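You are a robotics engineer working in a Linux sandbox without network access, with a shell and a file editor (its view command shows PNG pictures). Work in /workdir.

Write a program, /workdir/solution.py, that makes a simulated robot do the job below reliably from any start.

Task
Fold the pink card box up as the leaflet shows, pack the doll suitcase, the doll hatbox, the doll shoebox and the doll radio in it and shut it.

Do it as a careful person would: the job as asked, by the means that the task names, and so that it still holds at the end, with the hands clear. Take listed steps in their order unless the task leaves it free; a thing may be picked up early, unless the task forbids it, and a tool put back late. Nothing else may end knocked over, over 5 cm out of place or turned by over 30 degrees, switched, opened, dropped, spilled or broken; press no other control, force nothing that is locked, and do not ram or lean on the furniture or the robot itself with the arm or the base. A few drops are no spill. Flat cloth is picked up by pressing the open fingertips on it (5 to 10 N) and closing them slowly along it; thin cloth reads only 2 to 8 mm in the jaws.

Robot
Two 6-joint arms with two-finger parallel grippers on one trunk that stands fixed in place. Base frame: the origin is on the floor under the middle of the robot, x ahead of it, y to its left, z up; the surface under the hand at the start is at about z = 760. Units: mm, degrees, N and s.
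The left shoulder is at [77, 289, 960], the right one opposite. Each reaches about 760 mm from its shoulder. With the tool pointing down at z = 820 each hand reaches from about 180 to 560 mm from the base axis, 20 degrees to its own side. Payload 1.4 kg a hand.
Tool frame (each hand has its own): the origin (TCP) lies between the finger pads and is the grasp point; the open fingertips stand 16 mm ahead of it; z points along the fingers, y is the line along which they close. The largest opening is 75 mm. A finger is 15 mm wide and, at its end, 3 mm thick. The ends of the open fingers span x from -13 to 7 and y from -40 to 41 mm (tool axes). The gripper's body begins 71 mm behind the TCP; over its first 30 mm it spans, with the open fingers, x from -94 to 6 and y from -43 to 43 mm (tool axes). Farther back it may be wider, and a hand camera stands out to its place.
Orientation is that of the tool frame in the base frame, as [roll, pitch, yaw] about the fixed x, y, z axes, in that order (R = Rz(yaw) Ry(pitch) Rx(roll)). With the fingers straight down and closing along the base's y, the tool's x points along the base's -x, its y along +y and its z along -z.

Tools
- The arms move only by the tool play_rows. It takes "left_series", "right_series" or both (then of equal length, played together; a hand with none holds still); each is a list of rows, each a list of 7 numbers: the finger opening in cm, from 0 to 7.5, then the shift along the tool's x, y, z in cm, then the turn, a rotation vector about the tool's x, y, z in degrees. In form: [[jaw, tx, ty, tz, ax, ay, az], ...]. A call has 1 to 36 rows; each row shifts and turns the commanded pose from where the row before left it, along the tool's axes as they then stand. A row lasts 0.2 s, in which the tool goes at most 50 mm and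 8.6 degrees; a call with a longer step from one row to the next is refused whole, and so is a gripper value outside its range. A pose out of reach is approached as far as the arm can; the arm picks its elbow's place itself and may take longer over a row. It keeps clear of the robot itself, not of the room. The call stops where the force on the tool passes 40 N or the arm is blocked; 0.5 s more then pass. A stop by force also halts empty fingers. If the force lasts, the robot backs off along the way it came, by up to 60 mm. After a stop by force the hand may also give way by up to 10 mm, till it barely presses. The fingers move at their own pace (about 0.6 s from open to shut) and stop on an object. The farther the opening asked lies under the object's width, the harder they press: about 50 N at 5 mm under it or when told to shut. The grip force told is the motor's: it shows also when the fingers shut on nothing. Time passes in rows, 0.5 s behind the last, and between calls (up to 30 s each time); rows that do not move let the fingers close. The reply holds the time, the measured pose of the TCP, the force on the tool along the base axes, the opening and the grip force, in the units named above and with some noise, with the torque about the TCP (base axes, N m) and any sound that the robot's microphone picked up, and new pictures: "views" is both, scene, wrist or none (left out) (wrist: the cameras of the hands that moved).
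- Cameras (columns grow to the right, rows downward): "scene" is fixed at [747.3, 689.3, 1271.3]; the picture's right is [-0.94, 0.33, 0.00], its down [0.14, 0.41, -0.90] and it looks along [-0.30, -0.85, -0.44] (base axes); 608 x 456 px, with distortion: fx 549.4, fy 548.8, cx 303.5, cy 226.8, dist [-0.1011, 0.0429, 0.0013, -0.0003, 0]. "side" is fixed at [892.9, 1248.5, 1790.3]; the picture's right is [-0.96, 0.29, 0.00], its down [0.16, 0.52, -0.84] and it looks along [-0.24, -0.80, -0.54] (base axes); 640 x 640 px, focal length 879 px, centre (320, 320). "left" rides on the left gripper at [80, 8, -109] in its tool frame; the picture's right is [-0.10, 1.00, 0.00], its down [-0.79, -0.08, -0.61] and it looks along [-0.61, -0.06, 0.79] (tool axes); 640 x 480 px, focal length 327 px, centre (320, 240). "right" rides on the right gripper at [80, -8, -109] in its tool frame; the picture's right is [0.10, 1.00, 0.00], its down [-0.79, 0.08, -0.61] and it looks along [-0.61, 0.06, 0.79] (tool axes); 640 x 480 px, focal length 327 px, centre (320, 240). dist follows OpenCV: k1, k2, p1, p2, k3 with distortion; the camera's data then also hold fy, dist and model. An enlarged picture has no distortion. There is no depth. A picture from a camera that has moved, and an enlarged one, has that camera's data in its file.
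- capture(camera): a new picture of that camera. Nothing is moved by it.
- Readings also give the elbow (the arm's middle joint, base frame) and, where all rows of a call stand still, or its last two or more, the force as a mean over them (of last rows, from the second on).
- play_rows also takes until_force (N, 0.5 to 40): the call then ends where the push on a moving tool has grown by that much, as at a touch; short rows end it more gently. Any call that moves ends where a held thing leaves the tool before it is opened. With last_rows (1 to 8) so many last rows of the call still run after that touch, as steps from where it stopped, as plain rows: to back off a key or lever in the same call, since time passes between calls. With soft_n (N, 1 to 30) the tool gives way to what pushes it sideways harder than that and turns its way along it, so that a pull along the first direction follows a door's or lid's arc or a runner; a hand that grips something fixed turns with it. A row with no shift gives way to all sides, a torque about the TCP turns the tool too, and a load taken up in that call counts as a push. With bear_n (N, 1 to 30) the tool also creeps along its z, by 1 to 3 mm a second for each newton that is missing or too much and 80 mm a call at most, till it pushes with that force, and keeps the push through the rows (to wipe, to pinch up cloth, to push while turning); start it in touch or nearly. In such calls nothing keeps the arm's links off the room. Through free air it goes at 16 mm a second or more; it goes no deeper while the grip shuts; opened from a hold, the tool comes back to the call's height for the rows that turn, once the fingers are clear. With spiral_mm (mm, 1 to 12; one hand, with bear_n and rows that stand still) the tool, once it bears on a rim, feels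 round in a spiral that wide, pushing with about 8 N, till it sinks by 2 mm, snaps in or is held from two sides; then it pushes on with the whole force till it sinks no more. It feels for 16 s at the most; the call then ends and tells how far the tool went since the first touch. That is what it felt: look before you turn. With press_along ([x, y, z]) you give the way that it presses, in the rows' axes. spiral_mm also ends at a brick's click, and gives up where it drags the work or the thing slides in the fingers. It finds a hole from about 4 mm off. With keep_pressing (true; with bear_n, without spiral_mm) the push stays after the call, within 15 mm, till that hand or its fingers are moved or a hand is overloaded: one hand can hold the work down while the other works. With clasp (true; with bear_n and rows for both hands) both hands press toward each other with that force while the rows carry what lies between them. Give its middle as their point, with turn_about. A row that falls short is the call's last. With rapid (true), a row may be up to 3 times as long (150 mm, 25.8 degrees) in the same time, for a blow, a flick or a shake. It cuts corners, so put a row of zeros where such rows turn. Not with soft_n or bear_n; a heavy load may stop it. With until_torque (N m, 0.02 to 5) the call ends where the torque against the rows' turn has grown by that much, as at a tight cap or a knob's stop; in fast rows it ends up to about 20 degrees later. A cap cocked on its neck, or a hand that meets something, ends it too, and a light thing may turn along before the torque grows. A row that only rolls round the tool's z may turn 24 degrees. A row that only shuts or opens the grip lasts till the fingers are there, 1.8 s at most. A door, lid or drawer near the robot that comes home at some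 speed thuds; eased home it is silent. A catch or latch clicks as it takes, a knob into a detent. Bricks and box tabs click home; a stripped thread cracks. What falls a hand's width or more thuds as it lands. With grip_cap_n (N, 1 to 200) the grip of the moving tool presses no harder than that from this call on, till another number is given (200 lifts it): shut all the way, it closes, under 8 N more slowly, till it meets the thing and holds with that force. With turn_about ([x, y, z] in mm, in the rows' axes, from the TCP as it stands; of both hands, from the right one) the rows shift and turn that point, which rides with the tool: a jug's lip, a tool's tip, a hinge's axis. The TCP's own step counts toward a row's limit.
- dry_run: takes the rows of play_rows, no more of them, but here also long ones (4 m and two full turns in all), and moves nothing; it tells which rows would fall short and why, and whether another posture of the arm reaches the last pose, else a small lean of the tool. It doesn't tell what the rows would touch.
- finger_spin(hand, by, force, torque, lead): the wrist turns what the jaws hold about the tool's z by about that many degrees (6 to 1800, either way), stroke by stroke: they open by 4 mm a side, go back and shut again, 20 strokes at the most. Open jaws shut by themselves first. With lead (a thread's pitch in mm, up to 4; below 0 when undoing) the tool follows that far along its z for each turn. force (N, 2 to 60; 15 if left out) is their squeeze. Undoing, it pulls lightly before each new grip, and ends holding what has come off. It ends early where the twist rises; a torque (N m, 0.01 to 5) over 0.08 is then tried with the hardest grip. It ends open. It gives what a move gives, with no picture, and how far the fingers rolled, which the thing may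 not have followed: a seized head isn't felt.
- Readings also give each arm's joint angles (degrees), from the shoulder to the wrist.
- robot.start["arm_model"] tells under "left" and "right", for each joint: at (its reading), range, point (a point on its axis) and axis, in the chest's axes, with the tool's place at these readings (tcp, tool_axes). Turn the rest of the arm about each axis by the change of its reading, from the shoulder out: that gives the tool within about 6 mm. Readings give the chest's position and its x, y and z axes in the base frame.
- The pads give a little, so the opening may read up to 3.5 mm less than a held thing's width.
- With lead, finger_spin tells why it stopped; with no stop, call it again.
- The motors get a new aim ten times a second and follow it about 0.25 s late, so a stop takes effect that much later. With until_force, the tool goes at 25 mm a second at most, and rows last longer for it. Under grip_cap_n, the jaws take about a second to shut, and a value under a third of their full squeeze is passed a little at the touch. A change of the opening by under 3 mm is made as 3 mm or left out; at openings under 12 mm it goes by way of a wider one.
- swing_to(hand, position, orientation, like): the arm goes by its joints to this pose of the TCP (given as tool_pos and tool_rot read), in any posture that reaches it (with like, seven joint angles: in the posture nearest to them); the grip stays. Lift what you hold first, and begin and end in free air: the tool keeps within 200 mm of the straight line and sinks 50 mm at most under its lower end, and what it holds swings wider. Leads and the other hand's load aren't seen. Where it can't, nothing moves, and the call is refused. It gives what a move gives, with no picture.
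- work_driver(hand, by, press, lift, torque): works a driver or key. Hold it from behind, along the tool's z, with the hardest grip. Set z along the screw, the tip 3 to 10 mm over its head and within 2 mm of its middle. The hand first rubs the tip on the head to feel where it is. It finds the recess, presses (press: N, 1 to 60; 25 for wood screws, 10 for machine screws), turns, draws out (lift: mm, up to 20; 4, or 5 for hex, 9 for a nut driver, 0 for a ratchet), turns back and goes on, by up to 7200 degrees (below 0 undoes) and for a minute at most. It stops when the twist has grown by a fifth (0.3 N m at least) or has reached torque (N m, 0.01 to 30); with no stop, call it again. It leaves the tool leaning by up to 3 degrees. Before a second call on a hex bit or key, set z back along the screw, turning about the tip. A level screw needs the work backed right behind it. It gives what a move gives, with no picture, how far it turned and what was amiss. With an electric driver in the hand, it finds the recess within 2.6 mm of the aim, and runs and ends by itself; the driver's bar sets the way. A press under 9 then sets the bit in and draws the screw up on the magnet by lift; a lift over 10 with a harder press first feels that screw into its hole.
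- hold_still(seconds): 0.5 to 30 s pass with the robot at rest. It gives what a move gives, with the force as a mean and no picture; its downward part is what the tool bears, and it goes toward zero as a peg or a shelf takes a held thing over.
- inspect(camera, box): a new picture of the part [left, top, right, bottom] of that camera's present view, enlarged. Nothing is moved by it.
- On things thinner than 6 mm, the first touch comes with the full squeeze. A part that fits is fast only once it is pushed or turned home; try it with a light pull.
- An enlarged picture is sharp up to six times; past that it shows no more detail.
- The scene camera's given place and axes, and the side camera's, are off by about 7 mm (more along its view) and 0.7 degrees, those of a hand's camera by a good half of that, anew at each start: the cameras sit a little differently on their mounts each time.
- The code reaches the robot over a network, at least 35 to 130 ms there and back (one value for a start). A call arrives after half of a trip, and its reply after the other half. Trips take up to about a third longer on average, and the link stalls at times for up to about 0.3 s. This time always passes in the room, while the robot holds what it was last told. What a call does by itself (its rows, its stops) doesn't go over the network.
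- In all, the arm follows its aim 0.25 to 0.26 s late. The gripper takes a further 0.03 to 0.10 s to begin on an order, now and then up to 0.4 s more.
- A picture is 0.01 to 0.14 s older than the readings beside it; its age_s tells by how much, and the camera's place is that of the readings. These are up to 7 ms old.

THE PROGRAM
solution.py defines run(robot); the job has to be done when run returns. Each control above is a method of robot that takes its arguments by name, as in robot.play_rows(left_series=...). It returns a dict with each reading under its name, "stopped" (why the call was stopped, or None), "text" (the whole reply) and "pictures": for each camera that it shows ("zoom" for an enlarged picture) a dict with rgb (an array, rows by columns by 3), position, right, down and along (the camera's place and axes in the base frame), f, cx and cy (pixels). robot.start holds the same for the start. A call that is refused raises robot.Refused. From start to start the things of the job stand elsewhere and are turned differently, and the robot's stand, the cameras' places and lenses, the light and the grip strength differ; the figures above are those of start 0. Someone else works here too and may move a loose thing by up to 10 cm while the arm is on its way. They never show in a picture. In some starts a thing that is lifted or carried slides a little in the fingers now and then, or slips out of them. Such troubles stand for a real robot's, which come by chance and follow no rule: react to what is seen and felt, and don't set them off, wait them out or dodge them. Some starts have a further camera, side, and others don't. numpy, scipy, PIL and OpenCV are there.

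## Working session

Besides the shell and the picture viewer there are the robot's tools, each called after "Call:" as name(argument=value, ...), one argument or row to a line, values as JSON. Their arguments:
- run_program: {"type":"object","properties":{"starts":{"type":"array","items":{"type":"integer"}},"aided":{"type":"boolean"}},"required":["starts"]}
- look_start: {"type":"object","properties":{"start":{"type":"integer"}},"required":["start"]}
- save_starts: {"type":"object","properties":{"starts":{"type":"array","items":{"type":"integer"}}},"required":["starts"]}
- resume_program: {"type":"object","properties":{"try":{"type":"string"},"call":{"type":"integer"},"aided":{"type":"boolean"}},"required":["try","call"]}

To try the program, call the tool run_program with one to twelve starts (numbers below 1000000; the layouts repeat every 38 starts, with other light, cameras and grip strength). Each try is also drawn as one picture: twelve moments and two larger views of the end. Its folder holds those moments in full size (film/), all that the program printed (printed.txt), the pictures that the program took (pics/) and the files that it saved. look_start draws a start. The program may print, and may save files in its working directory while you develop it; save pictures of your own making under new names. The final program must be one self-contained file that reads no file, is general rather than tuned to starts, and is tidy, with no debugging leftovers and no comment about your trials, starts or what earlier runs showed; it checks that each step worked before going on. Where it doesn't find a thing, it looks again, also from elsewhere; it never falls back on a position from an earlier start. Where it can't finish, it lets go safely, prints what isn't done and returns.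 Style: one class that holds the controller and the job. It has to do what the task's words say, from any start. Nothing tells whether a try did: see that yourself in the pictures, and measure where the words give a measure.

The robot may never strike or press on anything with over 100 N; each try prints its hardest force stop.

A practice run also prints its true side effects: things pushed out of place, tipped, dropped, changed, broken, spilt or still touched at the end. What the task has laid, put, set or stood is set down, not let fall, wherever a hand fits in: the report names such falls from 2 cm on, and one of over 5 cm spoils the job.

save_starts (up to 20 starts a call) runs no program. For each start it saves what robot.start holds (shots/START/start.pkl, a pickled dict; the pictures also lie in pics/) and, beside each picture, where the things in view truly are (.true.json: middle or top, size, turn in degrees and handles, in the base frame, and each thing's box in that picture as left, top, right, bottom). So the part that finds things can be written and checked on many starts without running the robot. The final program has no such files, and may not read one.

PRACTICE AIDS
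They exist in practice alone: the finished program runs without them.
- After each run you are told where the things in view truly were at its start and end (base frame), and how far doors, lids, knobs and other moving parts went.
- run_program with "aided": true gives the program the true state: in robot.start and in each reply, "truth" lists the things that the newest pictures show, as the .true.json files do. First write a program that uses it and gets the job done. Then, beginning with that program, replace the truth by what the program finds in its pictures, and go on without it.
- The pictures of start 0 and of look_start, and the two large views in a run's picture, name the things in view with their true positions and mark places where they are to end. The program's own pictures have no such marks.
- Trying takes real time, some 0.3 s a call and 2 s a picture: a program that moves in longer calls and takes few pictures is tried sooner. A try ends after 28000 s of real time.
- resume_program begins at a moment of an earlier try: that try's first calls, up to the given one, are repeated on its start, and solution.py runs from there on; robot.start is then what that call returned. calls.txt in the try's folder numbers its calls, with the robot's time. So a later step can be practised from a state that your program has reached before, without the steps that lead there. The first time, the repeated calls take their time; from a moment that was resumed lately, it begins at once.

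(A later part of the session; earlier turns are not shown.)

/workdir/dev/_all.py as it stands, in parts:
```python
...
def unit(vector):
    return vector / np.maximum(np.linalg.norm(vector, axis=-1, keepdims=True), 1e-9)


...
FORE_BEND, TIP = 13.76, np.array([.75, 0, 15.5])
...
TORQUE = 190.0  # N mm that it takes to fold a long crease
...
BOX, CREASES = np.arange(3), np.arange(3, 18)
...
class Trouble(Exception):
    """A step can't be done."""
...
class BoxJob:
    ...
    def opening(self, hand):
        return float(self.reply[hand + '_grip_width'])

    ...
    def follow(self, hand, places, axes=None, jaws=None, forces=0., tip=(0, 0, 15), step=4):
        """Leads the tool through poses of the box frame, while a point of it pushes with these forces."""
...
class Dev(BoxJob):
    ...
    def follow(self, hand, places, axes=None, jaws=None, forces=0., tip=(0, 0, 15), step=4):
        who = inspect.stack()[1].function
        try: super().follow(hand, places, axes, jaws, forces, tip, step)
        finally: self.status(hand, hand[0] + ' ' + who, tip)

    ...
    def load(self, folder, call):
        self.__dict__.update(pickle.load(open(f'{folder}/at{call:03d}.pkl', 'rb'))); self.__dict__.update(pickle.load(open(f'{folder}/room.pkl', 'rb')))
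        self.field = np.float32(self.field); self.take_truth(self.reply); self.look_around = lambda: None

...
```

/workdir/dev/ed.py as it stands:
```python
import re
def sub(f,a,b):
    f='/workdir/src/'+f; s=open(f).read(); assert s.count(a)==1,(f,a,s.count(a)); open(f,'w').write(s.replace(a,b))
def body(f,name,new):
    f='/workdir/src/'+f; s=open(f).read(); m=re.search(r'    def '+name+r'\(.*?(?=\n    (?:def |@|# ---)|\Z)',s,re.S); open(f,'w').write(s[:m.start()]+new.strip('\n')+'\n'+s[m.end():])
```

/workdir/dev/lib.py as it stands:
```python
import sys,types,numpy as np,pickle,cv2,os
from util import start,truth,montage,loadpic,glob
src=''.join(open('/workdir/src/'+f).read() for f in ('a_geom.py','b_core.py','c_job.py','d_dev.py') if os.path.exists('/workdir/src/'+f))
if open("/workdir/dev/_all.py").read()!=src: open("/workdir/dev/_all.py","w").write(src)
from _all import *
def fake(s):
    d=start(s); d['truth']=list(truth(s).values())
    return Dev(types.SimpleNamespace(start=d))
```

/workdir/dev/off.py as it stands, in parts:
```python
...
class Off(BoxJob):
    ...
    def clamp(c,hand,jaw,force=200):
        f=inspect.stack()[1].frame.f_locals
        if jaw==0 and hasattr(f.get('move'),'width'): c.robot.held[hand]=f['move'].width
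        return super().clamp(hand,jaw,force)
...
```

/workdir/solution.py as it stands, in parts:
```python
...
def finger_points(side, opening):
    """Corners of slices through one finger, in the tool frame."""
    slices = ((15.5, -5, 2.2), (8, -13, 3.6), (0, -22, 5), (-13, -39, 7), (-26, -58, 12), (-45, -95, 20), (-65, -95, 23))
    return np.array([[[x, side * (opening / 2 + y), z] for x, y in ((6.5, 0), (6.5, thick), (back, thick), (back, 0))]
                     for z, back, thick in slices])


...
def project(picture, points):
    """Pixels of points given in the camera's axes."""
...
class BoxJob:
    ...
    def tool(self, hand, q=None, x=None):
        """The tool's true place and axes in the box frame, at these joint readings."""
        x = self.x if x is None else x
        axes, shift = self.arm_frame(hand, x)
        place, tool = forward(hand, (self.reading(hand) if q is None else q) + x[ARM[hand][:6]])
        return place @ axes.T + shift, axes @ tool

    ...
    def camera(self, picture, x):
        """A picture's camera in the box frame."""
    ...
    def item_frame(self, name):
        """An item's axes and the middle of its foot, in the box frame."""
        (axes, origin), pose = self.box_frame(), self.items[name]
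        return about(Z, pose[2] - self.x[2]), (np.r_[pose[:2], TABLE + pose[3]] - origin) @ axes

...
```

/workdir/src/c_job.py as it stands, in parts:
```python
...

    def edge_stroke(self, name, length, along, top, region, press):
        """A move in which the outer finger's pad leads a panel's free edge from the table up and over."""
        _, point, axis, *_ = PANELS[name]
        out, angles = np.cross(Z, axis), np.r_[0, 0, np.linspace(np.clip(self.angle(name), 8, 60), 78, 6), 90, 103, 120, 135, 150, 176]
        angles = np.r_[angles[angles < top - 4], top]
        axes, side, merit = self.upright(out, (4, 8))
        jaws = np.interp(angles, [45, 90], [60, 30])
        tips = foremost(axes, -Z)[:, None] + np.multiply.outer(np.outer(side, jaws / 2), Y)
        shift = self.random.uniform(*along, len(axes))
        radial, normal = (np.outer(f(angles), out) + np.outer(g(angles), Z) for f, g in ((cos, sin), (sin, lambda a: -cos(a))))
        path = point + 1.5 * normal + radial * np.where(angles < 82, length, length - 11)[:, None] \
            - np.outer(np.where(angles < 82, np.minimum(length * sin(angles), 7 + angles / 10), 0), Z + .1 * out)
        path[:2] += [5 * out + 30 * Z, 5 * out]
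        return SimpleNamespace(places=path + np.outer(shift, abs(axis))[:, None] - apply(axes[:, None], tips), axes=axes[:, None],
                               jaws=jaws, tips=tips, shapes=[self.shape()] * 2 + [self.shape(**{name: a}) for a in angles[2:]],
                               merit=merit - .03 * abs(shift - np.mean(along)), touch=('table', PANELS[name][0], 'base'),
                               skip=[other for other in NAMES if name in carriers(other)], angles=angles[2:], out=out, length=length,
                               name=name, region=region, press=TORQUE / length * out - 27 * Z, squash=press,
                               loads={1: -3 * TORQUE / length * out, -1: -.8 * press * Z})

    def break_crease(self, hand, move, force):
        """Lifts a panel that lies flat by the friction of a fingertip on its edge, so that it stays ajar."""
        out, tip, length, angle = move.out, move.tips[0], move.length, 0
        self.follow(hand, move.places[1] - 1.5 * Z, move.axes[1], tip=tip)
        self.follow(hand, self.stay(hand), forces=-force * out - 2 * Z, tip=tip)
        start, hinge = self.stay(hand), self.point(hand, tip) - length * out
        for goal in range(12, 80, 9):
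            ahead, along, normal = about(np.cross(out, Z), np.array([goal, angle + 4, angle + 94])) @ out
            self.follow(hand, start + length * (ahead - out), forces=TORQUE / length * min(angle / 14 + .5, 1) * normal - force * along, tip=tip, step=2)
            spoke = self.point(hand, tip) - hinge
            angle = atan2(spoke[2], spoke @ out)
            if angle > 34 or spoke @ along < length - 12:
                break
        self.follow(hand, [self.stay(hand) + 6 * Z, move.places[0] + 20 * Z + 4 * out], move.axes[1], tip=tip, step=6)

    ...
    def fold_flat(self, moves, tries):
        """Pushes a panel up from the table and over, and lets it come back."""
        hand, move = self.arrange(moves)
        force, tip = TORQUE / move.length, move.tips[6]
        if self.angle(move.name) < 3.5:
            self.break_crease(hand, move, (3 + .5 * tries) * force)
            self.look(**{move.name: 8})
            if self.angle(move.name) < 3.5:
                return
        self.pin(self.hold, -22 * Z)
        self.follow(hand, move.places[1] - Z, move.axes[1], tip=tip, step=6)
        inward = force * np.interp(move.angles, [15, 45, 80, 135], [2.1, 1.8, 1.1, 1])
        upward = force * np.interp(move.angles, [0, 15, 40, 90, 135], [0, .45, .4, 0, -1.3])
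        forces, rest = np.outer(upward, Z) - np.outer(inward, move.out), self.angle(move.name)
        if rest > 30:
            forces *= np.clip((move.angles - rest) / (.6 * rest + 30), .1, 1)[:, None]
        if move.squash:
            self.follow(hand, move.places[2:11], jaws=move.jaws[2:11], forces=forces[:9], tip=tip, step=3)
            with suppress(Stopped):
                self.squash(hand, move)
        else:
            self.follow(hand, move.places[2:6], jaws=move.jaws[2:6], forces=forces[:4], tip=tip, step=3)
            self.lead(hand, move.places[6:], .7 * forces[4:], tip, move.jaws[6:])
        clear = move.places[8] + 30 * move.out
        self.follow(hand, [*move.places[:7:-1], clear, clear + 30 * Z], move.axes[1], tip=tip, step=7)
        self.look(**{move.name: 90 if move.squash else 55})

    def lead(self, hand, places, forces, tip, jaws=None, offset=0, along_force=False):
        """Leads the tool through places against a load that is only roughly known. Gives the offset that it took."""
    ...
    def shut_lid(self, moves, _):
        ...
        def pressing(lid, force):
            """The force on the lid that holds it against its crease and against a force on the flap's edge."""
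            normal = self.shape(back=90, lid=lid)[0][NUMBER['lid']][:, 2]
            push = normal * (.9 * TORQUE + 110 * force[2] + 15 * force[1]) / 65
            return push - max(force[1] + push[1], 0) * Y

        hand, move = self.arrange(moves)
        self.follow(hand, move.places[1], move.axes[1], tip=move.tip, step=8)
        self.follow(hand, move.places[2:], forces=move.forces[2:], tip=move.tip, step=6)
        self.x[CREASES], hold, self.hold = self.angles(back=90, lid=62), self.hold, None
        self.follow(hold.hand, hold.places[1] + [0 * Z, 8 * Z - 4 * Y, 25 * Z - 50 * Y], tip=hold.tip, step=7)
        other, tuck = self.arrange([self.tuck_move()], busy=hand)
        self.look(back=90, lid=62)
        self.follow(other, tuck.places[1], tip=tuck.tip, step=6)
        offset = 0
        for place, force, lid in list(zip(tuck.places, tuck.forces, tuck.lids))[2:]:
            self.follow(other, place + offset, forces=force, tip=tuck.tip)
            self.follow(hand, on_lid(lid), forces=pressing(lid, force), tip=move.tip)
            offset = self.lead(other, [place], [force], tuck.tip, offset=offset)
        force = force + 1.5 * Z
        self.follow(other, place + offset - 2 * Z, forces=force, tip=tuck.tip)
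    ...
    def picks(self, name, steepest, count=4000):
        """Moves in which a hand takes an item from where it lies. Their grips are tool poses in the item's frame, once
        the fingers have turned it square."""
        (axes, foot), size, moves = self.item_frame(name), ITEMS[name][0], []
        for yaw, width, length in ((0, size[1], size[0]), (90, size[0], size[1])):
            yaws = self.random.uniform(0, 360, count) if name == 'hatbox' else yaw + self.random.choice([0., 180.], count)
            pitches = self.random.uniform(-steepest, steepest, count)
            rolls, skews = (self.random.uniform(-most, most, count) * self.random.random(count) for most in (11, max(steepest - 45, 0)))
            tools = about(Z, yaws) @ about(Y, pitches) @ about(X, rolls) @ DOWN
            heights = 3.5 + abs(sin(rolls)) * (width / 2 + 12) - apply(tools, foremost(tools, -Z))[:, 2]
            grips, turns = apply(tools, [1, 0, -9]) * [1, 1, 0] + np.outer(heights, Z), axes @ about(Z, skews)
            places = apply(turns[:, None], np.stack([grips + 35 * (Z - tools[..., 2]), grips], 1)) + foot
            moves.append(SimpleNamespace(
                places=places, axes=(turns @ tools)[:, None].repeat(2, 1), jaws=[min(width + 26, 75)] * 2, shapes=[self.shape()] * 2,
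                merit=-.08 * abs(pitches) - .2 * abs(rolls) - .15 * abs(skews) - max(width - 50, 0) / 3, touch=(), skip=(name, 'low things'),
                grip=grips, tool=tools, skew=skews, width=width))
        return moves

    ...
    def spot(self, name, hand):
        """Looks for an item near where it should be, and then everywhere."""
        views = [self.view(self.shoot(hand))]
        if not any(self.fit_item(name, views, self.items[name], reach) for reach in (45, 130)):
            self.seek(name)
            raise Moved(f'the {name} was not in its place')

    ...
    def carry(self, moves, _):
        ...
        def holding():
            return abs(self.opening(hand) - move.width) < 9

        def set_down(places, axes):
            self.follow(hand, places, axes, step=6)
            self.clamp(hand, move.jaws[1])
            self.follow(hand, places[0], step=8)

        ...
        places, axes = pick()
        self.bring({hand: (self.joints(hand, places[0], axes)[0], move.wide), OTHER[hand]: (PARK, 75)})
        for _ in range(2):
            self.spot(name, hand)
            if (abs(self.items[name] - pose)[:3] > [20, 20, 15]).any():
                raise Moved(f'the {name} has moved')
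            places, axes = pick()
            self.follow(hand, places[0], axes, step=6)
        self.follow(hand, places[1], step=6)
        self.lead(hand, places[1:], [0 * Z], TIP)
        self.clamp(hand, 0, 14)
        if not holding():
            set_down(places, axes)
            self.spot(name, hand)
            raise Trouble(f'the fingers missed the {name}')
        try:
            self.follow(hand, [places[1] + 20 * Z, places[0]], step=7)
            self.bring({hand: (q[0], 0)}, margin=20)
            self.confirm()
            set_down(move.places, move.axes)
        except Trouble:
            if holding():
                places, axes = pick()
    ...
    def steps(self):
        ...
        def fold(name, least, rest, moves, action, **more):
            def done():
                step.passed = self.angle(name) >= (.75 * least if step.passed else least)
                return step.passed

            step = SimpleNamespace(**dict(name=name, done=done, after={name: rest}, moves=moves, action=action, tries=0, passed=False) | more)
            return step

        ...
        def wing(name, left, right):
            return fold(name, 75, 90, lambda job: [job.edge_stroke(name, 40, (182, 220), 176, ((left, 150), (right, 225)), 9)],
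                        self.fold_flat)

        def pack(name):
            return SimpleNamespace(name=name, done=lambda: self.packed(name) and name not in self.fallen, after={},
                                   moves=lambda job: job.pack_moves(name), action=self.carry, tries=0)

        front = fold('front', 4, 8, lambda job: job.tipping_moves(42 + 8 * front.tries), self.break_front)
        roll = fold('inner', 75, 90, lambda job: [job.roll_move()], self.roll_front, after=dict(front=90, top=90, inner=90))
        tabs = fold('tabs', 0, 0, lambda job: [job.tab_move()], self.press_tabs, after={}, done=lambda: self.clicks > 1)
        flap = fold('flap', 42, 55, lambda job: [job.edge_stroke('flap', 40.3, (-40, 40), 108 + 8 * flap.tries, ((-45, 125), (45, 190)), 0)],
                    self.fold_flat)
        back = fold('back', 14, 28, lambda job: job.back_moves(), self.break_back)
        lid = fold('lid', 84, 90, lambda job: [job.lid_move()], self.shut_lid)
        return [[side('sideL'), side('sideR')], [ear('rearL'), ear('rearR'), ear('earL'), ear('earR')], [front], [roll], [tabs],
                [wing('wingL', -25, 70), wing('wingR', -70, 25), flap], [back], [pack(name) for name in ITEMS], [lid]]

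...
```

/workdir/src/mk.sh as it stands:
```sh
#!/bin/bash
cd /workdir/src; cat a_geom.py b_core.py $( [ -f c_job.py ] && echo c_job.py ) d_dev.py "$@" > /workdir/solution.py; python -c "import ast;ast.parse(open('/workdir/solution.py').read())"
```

Call:
resume_program(
  try="069_start34",
  call=396,
  aided=true,
)

```text
start 34: the program ran to its end; ended at 928 s after 262 calls; force stops 0; side effects: none; picture: runs/071_start34/film.png
truly, at the start (base frame, mm): pink card box middle [370.0, -38.0, 761.0], turned -139.0 degrees; doll suitcase middle [594.0, 218.0, 773.0], turned -151.0 degrees; pink card box inside top [371.0, -39.0, 763.0], turned -139.0 degrees; doll hatbox middle [512.0, 175.0, 773.0], turned -155.0 degrees; doll shoebox middle [631.0, 140.0, 773.0], turned -162.0 degrees; doll radio middle [547.0, 101.0, 772.0], turned -149.0 degrees; pink card box right side middle [279.0, -118.0, 761.0], turned to 0.0 degrees (shut 90.0, open 0.0); pink card box right back ear middle [342.0, -189.0, 761.0], turned to 0.0 degrees (shut 90.0, open 0.0); pink card box right front ear middle [215.0, -44.0, 761.0], turned to -0.0 degrees (shut 90.0, open 0.0); pink card box left front ear middle [396.0, 115.0, 761.0], turned to -0.0 degrees (shut 90.0, open 0.0); pink card box back wall middle [433.0, -110.0, 761.0], turned to -0.0 degrees (shut 90.0, open 0.0); pink card box front wall middle [306.0, 34.0, 761.0], turned to -0.0 degrees (shut 90.0, open 0.0); pink card box inner wall middle [270.0, 75.0, 761.0], turned to -0.0 degrees (shut 90.0, open 0.0); pink card box wall top middle [288.0, 55.0, 761.0], turned to -0.0 degrees (shut 90.0, open 0.0); pink card box right lid wing middle [412.0, -253.0, 761.0], turned to 0.0 degrees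 (shut 90.0, open 0.0); pink card box lid middle [493.0, -178.0, 761.0], turned to -0.0 degrees (shut 90.0, open 0.0)
truly, at the end (base frame, mm): pink card box middle [339.0, 52.0, 762.0], turned -168.0 degrees; doll suitcase middle [594.0, 218.0, 773.0], turned -151.0 degrees; pink card box inside top [339.0, 50.0, 763.0], turned -168.0 degrees; doll hatbox middle [512.0, 175.0, 773.0], turned -155.0 degrees; doll shoebox middle [631.0, 140.0, 773.0], turned -162.0 degrees; doll radio middle [547.0, 101.0, 772.0], turned -149.0 degrees; red dress doll right leg middle [345.0, -404.0, 858.0], turned to 66.0 degrees (shut 0.0, open 90.0); red dress doll head middle [359.0, -458.0, 870.0], turned to 0.3 degrees (shut 0.0, open 50.0); red dress doll middle [355.0, -438.0, 858.0], turned -141.0 degrees; toy swing middle [353.0, -424.0, 865.0], turned -125.0 degrees; red dress doll left leg middle [349.0, -403.0, 837.0], turned to 25.0 degrees (shut 0.0, open 90.0); swing seat middle [351.0, -413.0, 829.0], turned to 5.1 degrees (shut 0.0, open 45.0); pink card box wall top middle [324.0, 119.0, 810.0], turned to 80.3 degrees (shut 90.0, open 0.0); pink card box right lid wing middle [288.0, -153.0, 780.0], turned to 84.7 degrees (shut 90.0, open 0.0); doll shoe middle [143.0, -466.0, 773.0], turned -135.0 degrees; big doll right leg middle [230.0, -518.0, 772.0], turned to 0.7 degrees (shut 0.0, open 90.0)
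truly, parts that move: pink card box right side turns from 90 (shut) to 0 (open) degrees: 0 at the start, 0 to 90.5 on the way, 90 at the end; pink card box right back ear turns from 90 (shut) to 0 (open) degrees: 0 at the start, 0 to 92.3 on the way, 92.1 at the end; pink card box right front ear turns from 90 (shut) to 0 (open) degrees: -0 at the start, -0 to -0 on the way, -0 at the end; pink card box left front ear turns from 90 (shut) to 0 (open) degrees: -0 at the start, -0 to 91.1 on the way, 89.6 at the end; pink card box back wall turns from 90 (shut) to 0 (open) degrees: -0 at the start, -0.6 to 0.6 on the way, -0 at the end; pink card box front wall turns from 90 (shut) to 0 (open) degrees: -0 at the start, -0 to 90.5 on the way, 89.5 at the end; pink card box inner wall turns from 90 (shut) to 0 (open) degrees: -0 at the start, -0 to 109.8 on the way, 98.7 at the end; pink card box wall top turns from 90 (shut) to 0 (open) degrees: -0 at the start, -0 to 80.8 on the way, 80.3 at the end
0.7] w 30.5 wingL=70 t=867/562
598 r fold_flat tip [-122.5  205.1   34.8] err [-0.4  5.7  5. ] F [4.2 0.3 0.6] w 30.5 wingL=64 t=868/564
600 r fold_flat tip [-131.5  204.3   34.8] err [0.6 4.9 5. ] F [ 3.  -0.1 -0.3] w 30.5  t=870/566
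602 r fold_flat tip [-130.   202.7   61.3] err [2.1 3.3 1.5] F [ 2.1  0.2 -0.9] w 30.5  t=871/569
   look 42 box off [-0.  -0.9  0. ] 
ADVANCE call 606 ['wingL']
      STEP wingL
   chose right q [ 22.   58.2  63.1  62.1  74.5 -81.3] lean 16 at [-108.4  204.4   18.9] hold (array([ 43. , 190.8,  18.7]), 31) 1s
   look 43 box off [ 0.2 -0.6  0. ] 
616 l pin tip [ 38.5 178.   -8.3] err [  3.4 -12.8 -10.3] F [ 5.6  2.3 23. ] w 0.0  t=886/600
618 l pin tip [ 40.3 179.4  -7.3] err [  5.2 -11.4  -9.3] F [ 0.8  0.9 19.5] w 0.0  t=887/603
620 r fold_flat tip [-126.1  209.6    4.7] err [1.1 3.1 5. ] F [0.3 0.8 0.6] w 60.5  t=889/607
622 r fold_flat tip [-75.9 210.8  20.1] err [ 8.1  4.3 -6.8] F [-8.6 -0.3  0.8] w 30.5 wingL=138 t=894/619
624 r squash tip [-64.9 212.6  11. ] err [ 7.7  1.9 -7.8] F [-4.5 -0.6  2.4] w 30.2 wingL=164 t=896/622
626 r squash tip [-64.5 213.9   6.8] err [ 3.   1.3 -3.3] F [-2.  -0.7  5.7] w 30.2 wingL=172 t=897/624
628 r squash tip [-65.  213.5   6.8] err [ 1.5 -0.4  0.4] F [-2.9  0.2  8.7] w 30.0  t=898/626
630 r fold_flat tip [-72.1 210.9  10.3] err [-3.7  4.4  5.7] F [1.  1.6 2. ] w 30.0 wingL=164 t=899/628
632 r fold_flat tip [-79.8 210.7  23.1] err [-6.9  4.2  6.2] F [-0.7  1.  -0.4] w 30.2 wingL=132 t=900/631
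634 r fold_flat tip [-85.1 210.5  29.4] err [-7.4  4.   6.8] F [2.4 0.1 0.2] w 30.2 wingL=116 t=902/633
636 r fold_flat tip [-87.5 211.6  31.8] err [-3.5  5.1  4.8] F [2.4 0.2 0.3] w 30.0 wingL=109 t=903/635
638 r fold_flat tip [-93.1 210.7  34.5] err [-1.   4.1  4.8] F [ 2.6  0.1 -0.3] w 30.0 wingL=100 t=904/637
640 r fold_flat tip [-99.1 210.4  34.9] err [-0.4  3.9  4.8] F [3.2 0.4 0.7] w 30.0 wingL=96 t=905/639
642 r fold_flat tip [-109.6  210.3   35.5] err [-0.9  3.8  5.4] F [-1.2 -0.8  0.9] w 30.0  t=906/641
644 r fold_flat tip [-117.6  211.4   35.2] err [1.1 4.9 5.1] F [3.5 1.  0.4] w 30.0  t=908/642
646 r fold_flat tip [-127.6  210.7   35.6] err [1.1 4.2 5.5] F [ 2.8  0.1 -0.2] w 30.0 wingL=88 t=909/644
648 r fold_flat tip [-126.5  209.7   62.5] err [2.2 3.2 2.4] F [-1.2 -0.1 -0.7] w 30.0 wingL=87 t=910/646
   look 44 box off [ 0.4 -0.7 -0.1] 
654 l unpin tip [ 33.5 188.4  32.2] err [-1.3 -2.4 -2.8] F [-0.1  0.  -0.5] w 0.0  t=914/652
the box is folded, packed and shut
t=928 real 663 cpu 10
```

```bash
cd /workdir; grep -E "wing[LR]=|^1[67][0-9]\.|squash" runs/071_start34/printed.txt | cut -c1-150 | head -44
```

```text
428 r squash tip [-35.1 209.1   3.7] err [31.2  3.2 -1.6] F [ 0.   0.2 10.1] w 29.2  t=714/257
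492 r fold_flat tip [ 79.3 200.1  25.7] err [-8.1 -0.7 -0.5] F [4.5 1.  0.9] w 30.0 wingR=129 t=780/382
494 r squash tip [ 65.7 199.8  21.2] err [-9.7 -0.4 -0.3] F [ 2.8 -0.3  4.3] w 29.8 wingR=144 t=781/384
496 r squash tip [ 62.9 199.4  17.2] err [-8.3 -0.4  0.1] F [1.3 1.  5. ] w 29.8 wingR=154 t=782/386
498 r squash tip [ 61.9 199.6  12.4] err [-7.3  0.2 -1.4] F [2.8 0.8 4.1] w 29.8 wingR=162 t=783/388
500 r squash tip [ 60.7 199.7   7.6] err [-6.9  0.1 -2.8] F [1.8 1.  3.9] w 29.5 wingR=172 t=784/390
502 r squash tip [ 61.  199.6   7.2] err [-5.5 -0.1  0.7] F [2.5 0.3 8.4] w 29.8  t=785/393
172.0
172.0
172.0
510 r fold_flat tip [ 68.9 200.5   7.6] err [-2.9 -0.4  3.8] F [ 1.8 -0.1  2.2] w 29.8 wingR=170 t=792/406
512 r fold_flat tip [ 73.8 201.2  17.9] err [-2.4  0.3  1.8] F [-1.3 -1.6  0.8] w 29.8 wingR=149 t=793/409
514 r fold_flat tip [ 79.9 201.5  23.3] err [-1.3  0.7  1.4] F [-1.  -0.4  0.6] w 29.8 wingR=134 t=794/412
516 r fold_flat tip [ 88.5 202.4  27.4] err [1.1 1.6 1.2] F [-1.6 -0.6 -0.4] w 29.8 wingR=116 t=795/415
518 r fold_flat tip [ 96.5 202.   29.9] err [0.9 1.2 0.9] F [-1.2  0.4 -2.3] w 29.8 wingR=102 t=796/418
524 r fold_flat tip [122.  201.5  29.8] err [-0.1  0.7  0.4] F [-2.8 -0.5  0.1] w 29.8 wingR=97 t=800/425
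526 r fold_flat tip [130.  201.2  30.5] err [-2.1  0.3  1.2] F [-1.7 -0.6  0.1] w 29.8 wingR=85 t=801/428
570 r fold_flat tip [-96.  204.9  17.7] err [-8.6  5.5 -8.9] F [-10.7   0.   -2.7] w 31.2 wingL=94 t=852/525
572 r squash tip [-86.  207.9  17.5] err [-1.   3.2 -9.1] F [-7.2 -2.9 -2.3] w 31.2 wingL=96 t=854/529
574 r squash tip [-85.  207.6  17.1] err [-2.  -0.2 -8.8] F [-6.4 -2.2 -0.7] w 31.0 wingL=100 t=855/532
576 r squash tip [-84.7 206.9  17.7] err [-3.4 -0.7 -7.5] F [-7.5 -1.6  0.7] w 31.0 wingL=103 t=856/534
578 r squash tip [-83.1 206.7  16.9] err [-1.8 -0.2 -8.3] F [-6.4 -0.3  1. ] w 31.0 wingL=106 t=857/536
580 r squash tip [-81.5 207.3  16.3] err [-2.5  0.6 -7.7] F [-8.7 -1.5  2.9] w 31.0 wingL=115 t=858/538
582 r squash tip [-80.7 208.5  15.8] err [-3.8  1.2 -6.9] F [-7.  -1.1  1.5] w 31.0 wingL=119 t=859/541
584 r fold_flat tip [-97.  204.7  17.2] err [-25.2   5.3  12.9] F [-2.3  1.1  1.1] w 30.8 wingL=94 t=860/545
588 r fold_flat tip [-97.6 205.2  29.8] err [-16.4   5.8   7.4] F [-3.6  0.6 -1.1] w 30.5 wingL=92 t=863/551
592 r fold_flat tip [-101.  206.   34.] err [-5.4  6.6  4.6] F [ 1.2  0.4 -0.8] w 30.5 wingL=86 t=865/557
594 r fold_flat tip [-105.9  205.6   34.5] err [-3.8  6.2  4.7] F [ 3.   0.3 -1. ] w 30.5 wingL=80 t=866/559
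596 r fold_flat tip [-112.7  205.    35.3] err [-0.6  5.6  5.5] F [ 3.1 -0.   0.7] w 30.5 wingL=70 t=867/562
598 r fold_flat tip [-122.5  205.1   34.8] err [-0.4  5.7  5. ] F [4.2 0.3 0.6] w 30.5 wingL=64 t=868/564
622 r fold_flat tip [-75.9 210.8  20.1] err [ 8.1  4.3 -6.8] F [-8.6 -0.3  0.8] w 30.5 wingL=138 t=894/619
624 r squash tip [-64.9 212.6  11. ] err [ 7.7  1.9 -7.8] F [-4.5 -0.6  2.4] w 30.2 wingL=164 t=896/622
626 r squash tip [-64.5 213.9   6.8] err [ 3.   1.3 -3.3] F [-2.  -0.7  5.7] w 30.2 wingL=172 t=897/624
628 r squash tip [-65.  213.5   6.8] err [ 1.5 -0.4  0.4] F [-2.9  0.2  8.7] w 30.0  t=898/626
630 r fold_flat tip [-72.1 210.9  10.3] err [-3.7  4.4  5.7] F [1.  1.6 2. ] w 30.0 wingL=164 t=899/628
632 r fold_flat tip [-79.8 210.7  23.1] err [-6.9  4.2  6.2] F [-0.7  1.  -0.4] w 30.2 wingL=132 t=900/631
634 r fold_flat tip [-85.1 210.5  29.4] err [-7.4  4.   6.8] F [2.4 0.1 0.2] w 30.2 wingL=116 t=902/633
636 r fold_flat tip [-87.5 211.6  31.8] err [-3.5  5.1  4.8] F [2.4 0.2 0.3] w 30.0 wingL=109 t=903/635
638 r fold_flat tip [-93.1 210.7  34.5] err [-1.   4.1  4.8] F [ 2.6  0.1 -0.3] w 30.0 wingL=100 t=904/637
640 r fold_flat tip [-99.1 210.4  34.9] err [-0.4  3.9  4.8] F [3.2 0.4 0.7] w 30.0 wingL=96 t=905/639
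646 r fold_flat tip [-127.6  210.7   35.6] err [1.1 4.2 5.5] F [ 2.8  0.1 -0.2] w 30.0 wingL=88 t=909/644
648 r fold_flat tip [-126.5  209.7   62.5] err [2.2 3.2 2.4] F [-1.2 -0.1 -0.7] w 30.0 wingL=87 t=910/646
```

```bash
cd /workdir; sed -n 1,22p runs/071_start34/log.txt | cut -c1-160; awk '/^5[3-6][0-9] /||/chose/' runs/071_start34/log.txt | cut -c1-160 | tail -22
```

```text
ADVANCE call 396 ['wingL', 'wingR']
      STEP wingL
   chose right q [14.2 61.9 61.1 63.8 77.7 88.5] lean 14 at [-108.5  199.3   18.7] hold (array([ 32.3, 154.7,  19. ]), 19) 1s
   look 34 box off [-0.  -0.8 -0. ] front=90 top=80 inner=99 sideR=90 sideL=91 earR=90 earL=90 rearR=92 rearL=93 box [ 336.   54. -166.]
406 l pin tip [ 28.2 140.4  -5.8] err [  1.2 -13.4  -7.8] F [ 5.   1.3 25. ] w 0.0  t=687/198
408 r break_crease tip [-138.2  204.     3.7] err [-1.2  3.3  5.2] F [-0.7 -0.1  1.2] w 59.8  t=689/202
410 r break_crease tip [-125.7  204.1    1.9] err [12.5  0.2 -1.7] F [-11.2  -1.1   0. ] w 60.8  t=691/206
412 r break_crease tip [-122.6  203.9   13.7] err [ 2.3 -0.2  3.5] F [-14.2  -0.9  -2.5] w 61.0 wingL=15 t=693/210
414 r break_crease tip [-10.4 204.5  15.4] err [112.7   0.4  -0.9] F [1.2 0.6 0.4] w 59.8 wingL=0 t=695/212
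416 r break_crease tip [-141.1  206.2   55.5] err [-0.1  5.5  5.5] F [ 4.8 -0.6  1.2] w 59.8  t=701/226
   look 35 box off [ 0.2 -0.4 -0. ] 
422 l pin tip [ 29.6 142.   -4.4] err [  4.3 -11.3  -6.4] F [ 0.6  0.4 19.4] w 0.0  t=703/233
424 r fold_flat tip [-130.9  206.1    3. ] err [-0.2  5.5  3.5] F [-0.7 -0.4  1.5] w 59.8  t=706/239
426 r fold_flat tip [-38.2 205.8   8.5] err [ 49.2   5.2 -18.1] F [-2.4  0.4 -1.6] w 29.5 box [ 338.   53. -167.] t=711/251
428 r squash tip [-35.1 209.1   3.7] err [31.2  3.2 -1.6] F [ 0.   0.2 10.1] w 29.2  t=714/257
430 r fold_flat tip [-60.2 202.5   5. ] err [11.7  1.9  0.8] F [-1.7  0.2 -1. ] w 29.5  t=715/260
432 r fold_flat tip [-76.7 203.3  20.2] err [-0.5  2.6  3.7] F [-0.7  0.1 -2.8] w 29.5  t=716/262
434 r fold_flat tip [-82.6 203.5  27.9] err [-1.4  2.9  5.6] F [ 1.1 -0.2 -0.3] w 29.5  t=717/265
436 r fold_flat tip [-89.2 202.8  31.7] err [-1.8  2.2  5.1] F [2.6 0.3 0.6] w 29.5  t=718/267
438 r fold_flat tip [-97.4 202.8  34.6] err [-1.9  2.2  5.3] F [ 2.7 -0.3 -0.5] w 29.5  t=719/270
440 r fold_flat tip [-104.   202.9   35.4] err [-1.9  2.2  5.7] F [ 1.8 -0.1  0.3] w 29.5  t=720/272
442 r fold_flat tip [-112.6  203.    35.3] err [-0.5  2.3  5.6] F [ 2.3 -0.   0. ] w 29.5  t=722/274
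   chose right q [14.2 61.9 61.1 63.8 77.7 88.5] lean 14 at [-108.5  199.3   18.7] hold (array([ 32.3, 154.7,  19. ]), 19) 1s
   chose right q [ 43.3  15.9 139.1  19.4  93.7 -61. ] lean 8 at [109.3 194.5  19.4] hold (array([-45.9, 155. ,  17.4]), 36) 1s
   chose right q [18.1 59.5 62.7 64.1 89.  93.7] lean 5 at [-108.4  194.8   18. ] hold (array([ 43. , 190.8,  18.7]), 31) 1s
534 l unpin tip [-37.8 154.2  31.9] err [-0.8 -2.6 -3.1] F [-1.   1.3 -1. ] w 0.0  t=807/442
546 l pin tip [ 38.5 177.8  -8.5] err [  1.9 -13.2 -10.5] F [ 4.7  1.9 24.1] w 0.0  t=828/470
548 r break_crease tip [-137.1  204.     3.6] err [-0.1  4.6  5.1] F [0.1 0.4 0.3] w 59.8  t=830/475
550 r break_crease tip [-122.5  204.2    0.7] err [14.5  0.3 -2.9] F [-18.2  -1.9   0.2] w 61.2  t=832/479
552 r break_crease tip [-122.9  203.6   12.3] err [-1.3 -0.6  3.3] F [-12.5   0.2  -0.9] w 61.0 wingL=16 t=834/484
554 r break_crease tip [-120.2  204.1   12.4] err [-0.3 -0.1 -2.6] F [-15.9  -0.6  -0.1] w 61.0 wingL=19 t=836/487
556 r break_crease tip [-118.6  203.8   17.1] err [-1.4 -0.4 -3.6] F [-15.2  -1.    1.6] w 61.0 wingL=26 t=837/491
558 r break_crease tip [-109.4  204.    29.3] err [ 4.2 -0.2  3.4] F [-13.5  -0.4   7.3] w 60.8 wingL=49 t=839/494
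560 r break_crease tip [-140.4  203.1   56.7] err [0.6 3.7 6.7] F [4.4 0.2 0.1] w 59.8 wingL=28 t=842/500
566 l pin tip [ 40.9 179.7  -6.8] err [  4.4 -11.3  -8.8] F [ 0.2  0.9 20. ] w 0.0  t=844/506
568 r fold_flat tip [-130.4  203.6    6. ] err [0.3 4.2 6.5] F [-0.6  0.4  1. ] w 59.8  t=847/511
   chose right q [ 22.   58.2  63.1  62.1  74.5 -81.3] lean 16 at [-108.4  204.4   18.9] hold (array([ 43. , 190.8,  18.7]), 31) 1s
```

```bash
cd /workdir; sed -n 13,66p runs/070_start34/log.txt | cut -c1-190
```

```text
ADVANCE call 624 ['suitcase', 'hatbox', 'shoebox', 'radio']
      STEP suitcase
   chose left q [ 44.9  20.1 128.3  17.3  72.2 -45.9] lean 19 at [ 49.5 -17.9  24.1] hold None 0s
626 l unpin tip [-25.7   0.3  33.8] err [-1.5 -1.  -1.2] F [ 0.5 -1.2 -1.2] w 0.0  t=934/629
   item suitcase True [597. 221.  30.   4.] off [3. 3.] 1 z 773.0 tilt 0
635 l carry tip [-284.2 -101.9   80.4] err [-1.8  0.7  1.8] F [ 5.2 -1.5 -0.2] w 68.0  t=951/645
   item suitcase True [597. 222.  29.   4.] off [3. 4.] 0 z 773.0 tilt 0
638 l carry tip [-284.4 -103.4   78.2] err [-1.8  0.4 -0.4] F [-2.   0.8  0. ] w 68.0  t=952/647
640 l carry tip [-298.  -105.3   23.6] err [-4.6  1.3 13.2] F [ 3.7 -1.3  3.6] w 68.0  t=955/651
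642 l lead tip [-299.  -103.2   23.1] err [-6.2  3.2 13.4] F [ 0.5 -0.3  2.9] w 68.0  t=956/653
      miss [  6.2  -3.2 -13.4]
644 l lead tip [-300.  -103.6   22.8] err [-12.1   5.5  21.1] F [-3.8  1.5  5.3] w 68.0  t=958/656
      miss [  7.1  -2.9 -13.1]
646 l lead tip [-300.1 -103.1   20.8] err [-17.9   8.2  27.1] F [-0.5 -0.8  7. ] w 68.0  t=959/659
      miss [  7.3  -3.3 -11.1]
649 l set_down tip [-296.2 -107.9   12.9] err [-2.8 -1.3  2.5] F [ 0.5 -0.1  0.8] w 0.0  t=971/676
652 l set_down tip [-284.6 -102.4   75.8] err [-2.   1.4 -2.8] F [ 1.  -0.6 -1.2] w 54.2  t=975/681
   item suitcase False [597. 222.  29.   4.] off [-1. 58.] 16 z 773.0 tilt 0
   item suitcase True [602. 163.  11.   4.] off [ 4. -1.] -2 z 773.0 tilt 0
TROUBLE the fingers missed the suitcase
   look 47 box off [ 1.  -0.9 -0.7] 
ADVANCE call 657 ['suitcase', 'hatbox', 'shoebox', 'radio']
      STEP suitcase
   chose left q [ 36.5  24.1 121.9  11.9  86.1 -22.8] lean 20 at [-39.1 -26.5  29.6] hold None 0s
   item suitcase True [600. 161.  13.   4.] off [ 2. -3.] 0 z 773.0 tilt 0
664 l carry tip [-278.1  -56.2   78.4] err [ 0.   0.3 -5.5] F [ 0.6 -0.1 -0.7] w 75.0  t=984/692
   item suitcase True [600. 161.  13.   4.] off [ 2. -3.] 0 z 773.0 tilt 0
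667 l carry tip [-280.8  -57.5   82.2] err [-2.7 -1.1 -1.7] F [-4.4  2.6  0.5] w 75.0  t=986/695
669 l carry tip [-284.9  -45.2   17. ] err [-1.7  0.5  1. ] F [ 0.3 -0.2  0.6] w 75.0  t=989/698
671 l lead tip [-285.8  -47.2   17.2] err [-2.5 -0.9  1.9] F [-3.4  1.5 -0.4] w 75.0  t=990/699
      miss [ 2.5  0.9 -1.9]
673 l lead tip [-284.   -46.2   15.7] err [-2.7 -0.6  1.9] F [-2.1  0.1 -0.2] w 75.0  t=991/700
      miss [ 0.7 -0.1 -0.4]
676 l carry tip [-279.9  -59.7   78. ] err [-1.8 -3.3 -5.9] F [ 2.2 -1.4 -1. ] w 60.8  t=996/707
   look 48 box off [ 1.  -1.2 -0.6] 
684 l set_down tip [-42.7 -23.9  14.7] err [-0.4 -1.3 -0.8] F [-0.7 -0.9  1.4] w 60.8  t=1003/721
687 l set_down tip [-43.  -23.6  83.9] err [-0.7 -1.1  0.4] F [ 0.4 -1.1 -1.5] w 71.8  t=1007/725
   item suitcase True [368.2  92.1 745.1   3.5] off [ 2.2 -0.9] -3 z 772.0 tilt 0
ADVANCE call 688 ['hatbox', 'shoebox', 'radio']
      STEP hatbox
   chose left q [ 44.4  29.  115.8  32.4  86.3 102.1] lean 1 at [56.2 29.6 22.8] hold None 0s
   item hatbox True [512. 179.   0.   4.] off [-1.  4.] -25 z 773.0 tilt 0
695 l carry tip [-201.1  -83.2   80.4] err [-1.3 -1.1  2.1] F [ 3.3 -1.7 -0.2] w 68.8  t=1017/737
   item hatbox True [513. 180.   0.   4.] off [0. 5.] -25 z 773.0 tilt 0
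698 l carry tip [-201.9  -82.9   80.6] err [-0.8 -0.   2.4] F [ 4.6 -2.6  0.3] w 68.8  t=1018/739
700 l carry tip [-201.2  -82.9    8.7] err [-0.  -0.3  0.5] F [ 1.7 -0.5  0.5] w 68.8  t=1021/742
702 l lead tip [-200.8  -82.3    8.6] err [ 0.2 -0.4  0.9] F [ 0.3 -0.6 -0.6] w 68.8  t=1022/743
      miss [-0.2  0.4 -0.9]
705 l carry tip [-202.1  -83.4   75.3] err [-1.1 -0.5 -3. ] F [ 0.7 -0.9 -0.7] w 42.8  t=1028/751
   look 49 box off [ 1.  -1.  -0.6] 
713 l set_down tip [57.3 27.1  7.7] err [ 1.1 -2.6 -0. ] F [ 0.4 -0.6  0.9] w 42.8  t=1035/767
716 l set_down tip [55.9 27.7 75. ] err [-0.2 -2.  -0.8] F [-0.2 -0.4 -0.9] w 55.8  t=1039/771
   item hatbox True [283.8  16.8 690.8   3.5] off [ 0.8 -2.2] -25 z 772.0 tilt 0
ADVANCE call 717 ['shoebox', 'radio']
```

```bash
cd /workdir; python - <<'EOF'
import pickle,cv2,numpy as np
ims=[]
for n in (633,636,653):
    d=pickle.load(open(f'runs/070_start34/spot{n}.pkl','rb')); im=cv2.imdecode(d['pics'][0]['rgb'],1)[...,::-1]; ims.append(im); print(d['t'])
cv2.imwrite('m1.png',np.hstack(ims[1:]))
EOF
```

```text
{'name': 'doll suitcase', 'centre': [594.0, 218.0, 773.0], 'size': [60.0, 48.0, 18.0], 'yaw': -151.0, 'tilt': 0, 'foot_top_z': [764.0, 782.0]}
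{'name': 'doll suitcase', 'centre': [594.0, 218.0, 773.0], 'size': [60.0, 48.0, 18.0], 'yaw': -151.0, 'tilt': 0, 'foot_top_z': [764.0, 782.0]}
{'name': 'doll suitcase', 'centre': [598.0, 164.0, 773.0], 'size': [60.0, 48.0, 18.0], 'yaw': -167.0, 'tilt': 0, 'foot_top_z': [764.0, 782.0]}
```

View /workdir/m1.png

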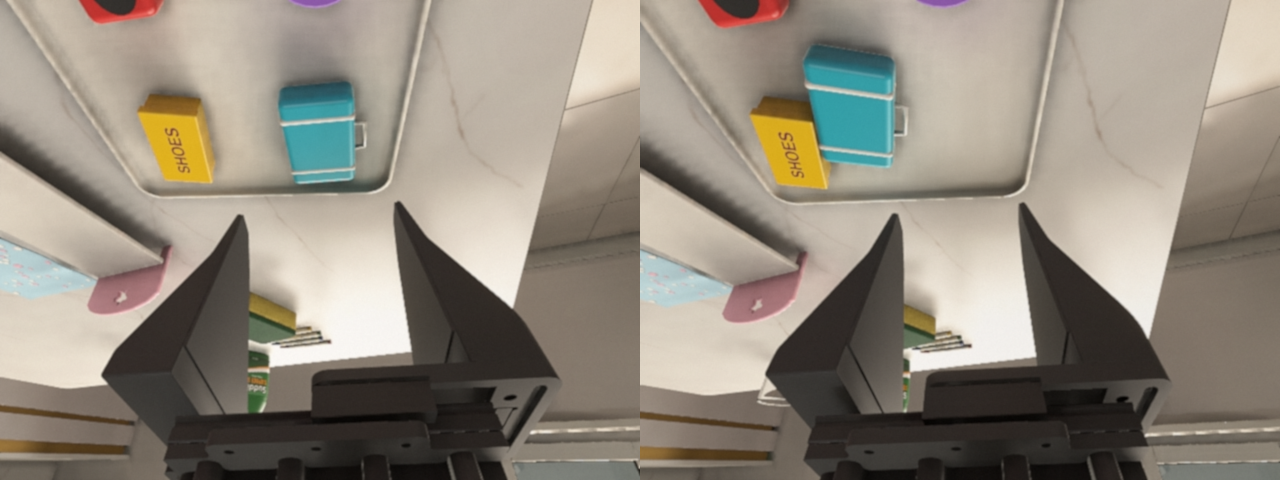

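```bash
cd /workdir; cat > dev/pk.py <<'EOF'
import sys; sys.path.insert(0,'/workdir')
import pickle,cv2,numpy as np
from solution import *
d=pickle.load(open('runs/070_start34/spot636.pkl','rb'))
j=BoxJob.__new__(BoxJob); j.x=d['x']; j.items=d['items']; p=d['pics'][0]; im=np.ascontiguousarray(cv2.imdecode(p['rgb'],1)[...,::-1]); p['rgb']=im
pl,R=j.tool('left',p['joints']['left']); print(R)
tip=np.array([-298.,-105.3,23.6]); pl=tip-R@[0,0,15]
ax,eye=j.camera(p,j.x)
A,foot=j.item_frame('suitcase')
im=cv2.resize(im,None,fx=2,fy=2)
for s in (1,-1):
    P=finger_points(s,68)@R.T+pl
    print(s,((P[0]-foot)@A)[[0,3]], P[:,3,2])
    for sl in P:
        for q in sl: cv2.circle(im,np.int32(2*project(p,(q-eye)@ax)).tolist(),2,(0,0,255) if s>0 else (255,0,0),-1)
cv2.imwrite('m1.png',im[:700,250:1050])
EOF
python dev/pk.py
```

```text
[[ 0.9  0.3 -0.3]
 [ 0.3 -1.  -0.1]
 [-0.3 -0.  -0.9]]
1 [[-1.3 31.2 16.5]
 [ 9.6 31.4 20.2]] [ 24.2  33.8  44.2  61.9  80.2 109.9 128.9]
-1 [[ -0.6 -36.7  17.6]
 [ 10.3 -36.6  21.2]] [ 25.2  34.9  45.3  63.   81.3 111.  130. ]
```

View /workdir/m1.png

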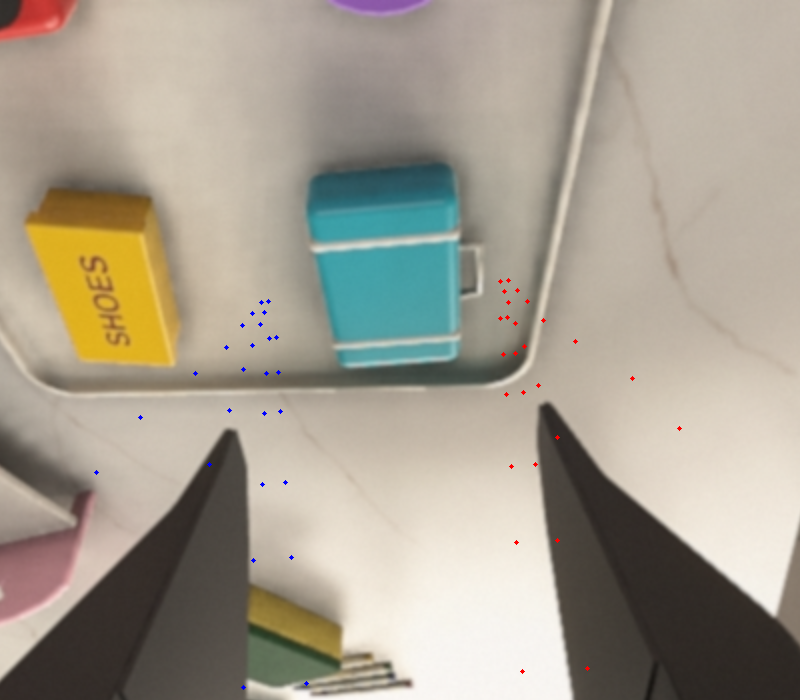

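```bash
cd /workdir/dev; cat > p1.py <<'EOF'
from ed import *
f='../src/c_job.py'
sub(f,"def edge_stroke(self, name, length, along, top, region, press):\n        \"\"\"A move in which the outer finger's pad leads a panel's free edge from the table up and over.\"\"\"",
"def edge_stroke(self, name, length, along, top, region, press=0, back=30):\n        \"\"\"A move in which the outer finger's pad leads a panel's free edge from the table up and over. Then it goes back\n        beyond the upright; from 27 mm on, the inner finger draws the panel with it.\"\"\"")
sub(f,"name=name, region=region, press=TORQUE / length * out - 27 * Z, squash=press,","name=name, region=region, press=TORQUE / length * out - 27 * Z, squash=press, back=back,")
sub(f,"clear = move.places[8] + 30 * move.out","clear = move.places[8] + move.back * move.out")
sub(f,"self.follow(hand, move.places[1] - 1.5 * Z, move.axes[1], tip=tip)","self.follow(hand, move.places[1] - [0 * Z, Z], move.axes[1], forces=[0 * Z, -2.5 * Z], tip=tip, step=5)")
sub(f,"self.follow(hand, move.places[1] - Z, move.axes[1], tip=tip, step=6)","self.follow(hand, move.places[1] - [0 * Z, Z], move.axes[1], forces=[0 * Z, -Z], tip=tip, step=6)")
sub(f,"return fold(name, 75, 90, lambda job: [job.edge_stroke(name, 40, (182, 220), 176, ((left, 150), (right, 225)), 9)],","return fold(name, 86, 95, lambda job: [job.edge_stroke(name, 40, (182, 220), 176, ((left, 150), (right, 225)), 15, 8)],")
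sub(f,"((-45, 125), (45, 190)), 0)],","((-45, 125), (45, 190)))],")
sub(f,"jaws=[min(width + 26, 75)] * 2","jaws=[min(width + 30, 75)] * 2")
sub(f,"""        self.follow(hand, places[1], step=6)
        self.lead(hand, places[1:], [0 * Z], TIP)
        self.clamp(hand, 0, 14)
        if not holding():
            set_down(places, axes)
            self.spot(name, hand)
""","""        offset = self.lead(hand, [.35 * places[0] + .65 * places[1]], [0 * Z], TIP)
        self.lead(hand, places[1:], [0 * Z], TIP, offset=offset)
        if self.tool(hand)[0][2] < places[1, 2] + 6:
            self.clamp(hand, 0, 14)
        if not holding():
            self.clamp(hand, min(self.opening(hand) + 8, 75))
            self.follow(hand, places[0], step=8)
            self.spot(name, hand)
""")
sub(f,"""        self.follow(hand, move.places[2:], forces=move.forces[2:], tip=move.tip, step=6)
        self.x[CREASES], hold""","""        self.follow(hand, move.places[2:], forces=move.forces[2:], tip=move.tip, step=6)
        if (move.places[-1] - self.tool(hand)[0]) @ unit(move.forces[-1]) > 20:
            self.follow(hand, move.places[-3::-1], tip=move.tip, step=6)
            raise Trouble('the lid catches on the walls')
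        self.x[CREASES], hold""")
EOF
python p1.py; cd ../src; cat e19.py; ./mk.sh e19.py; cd ../dev; timeout 500 python off.py 33 | tail -3
```

```text
def run(robot):
    Dev(robot).go()
  lid ok left t=709 real 29
  lid ok left t=734 real 29
the box is folded, packed and shut
```

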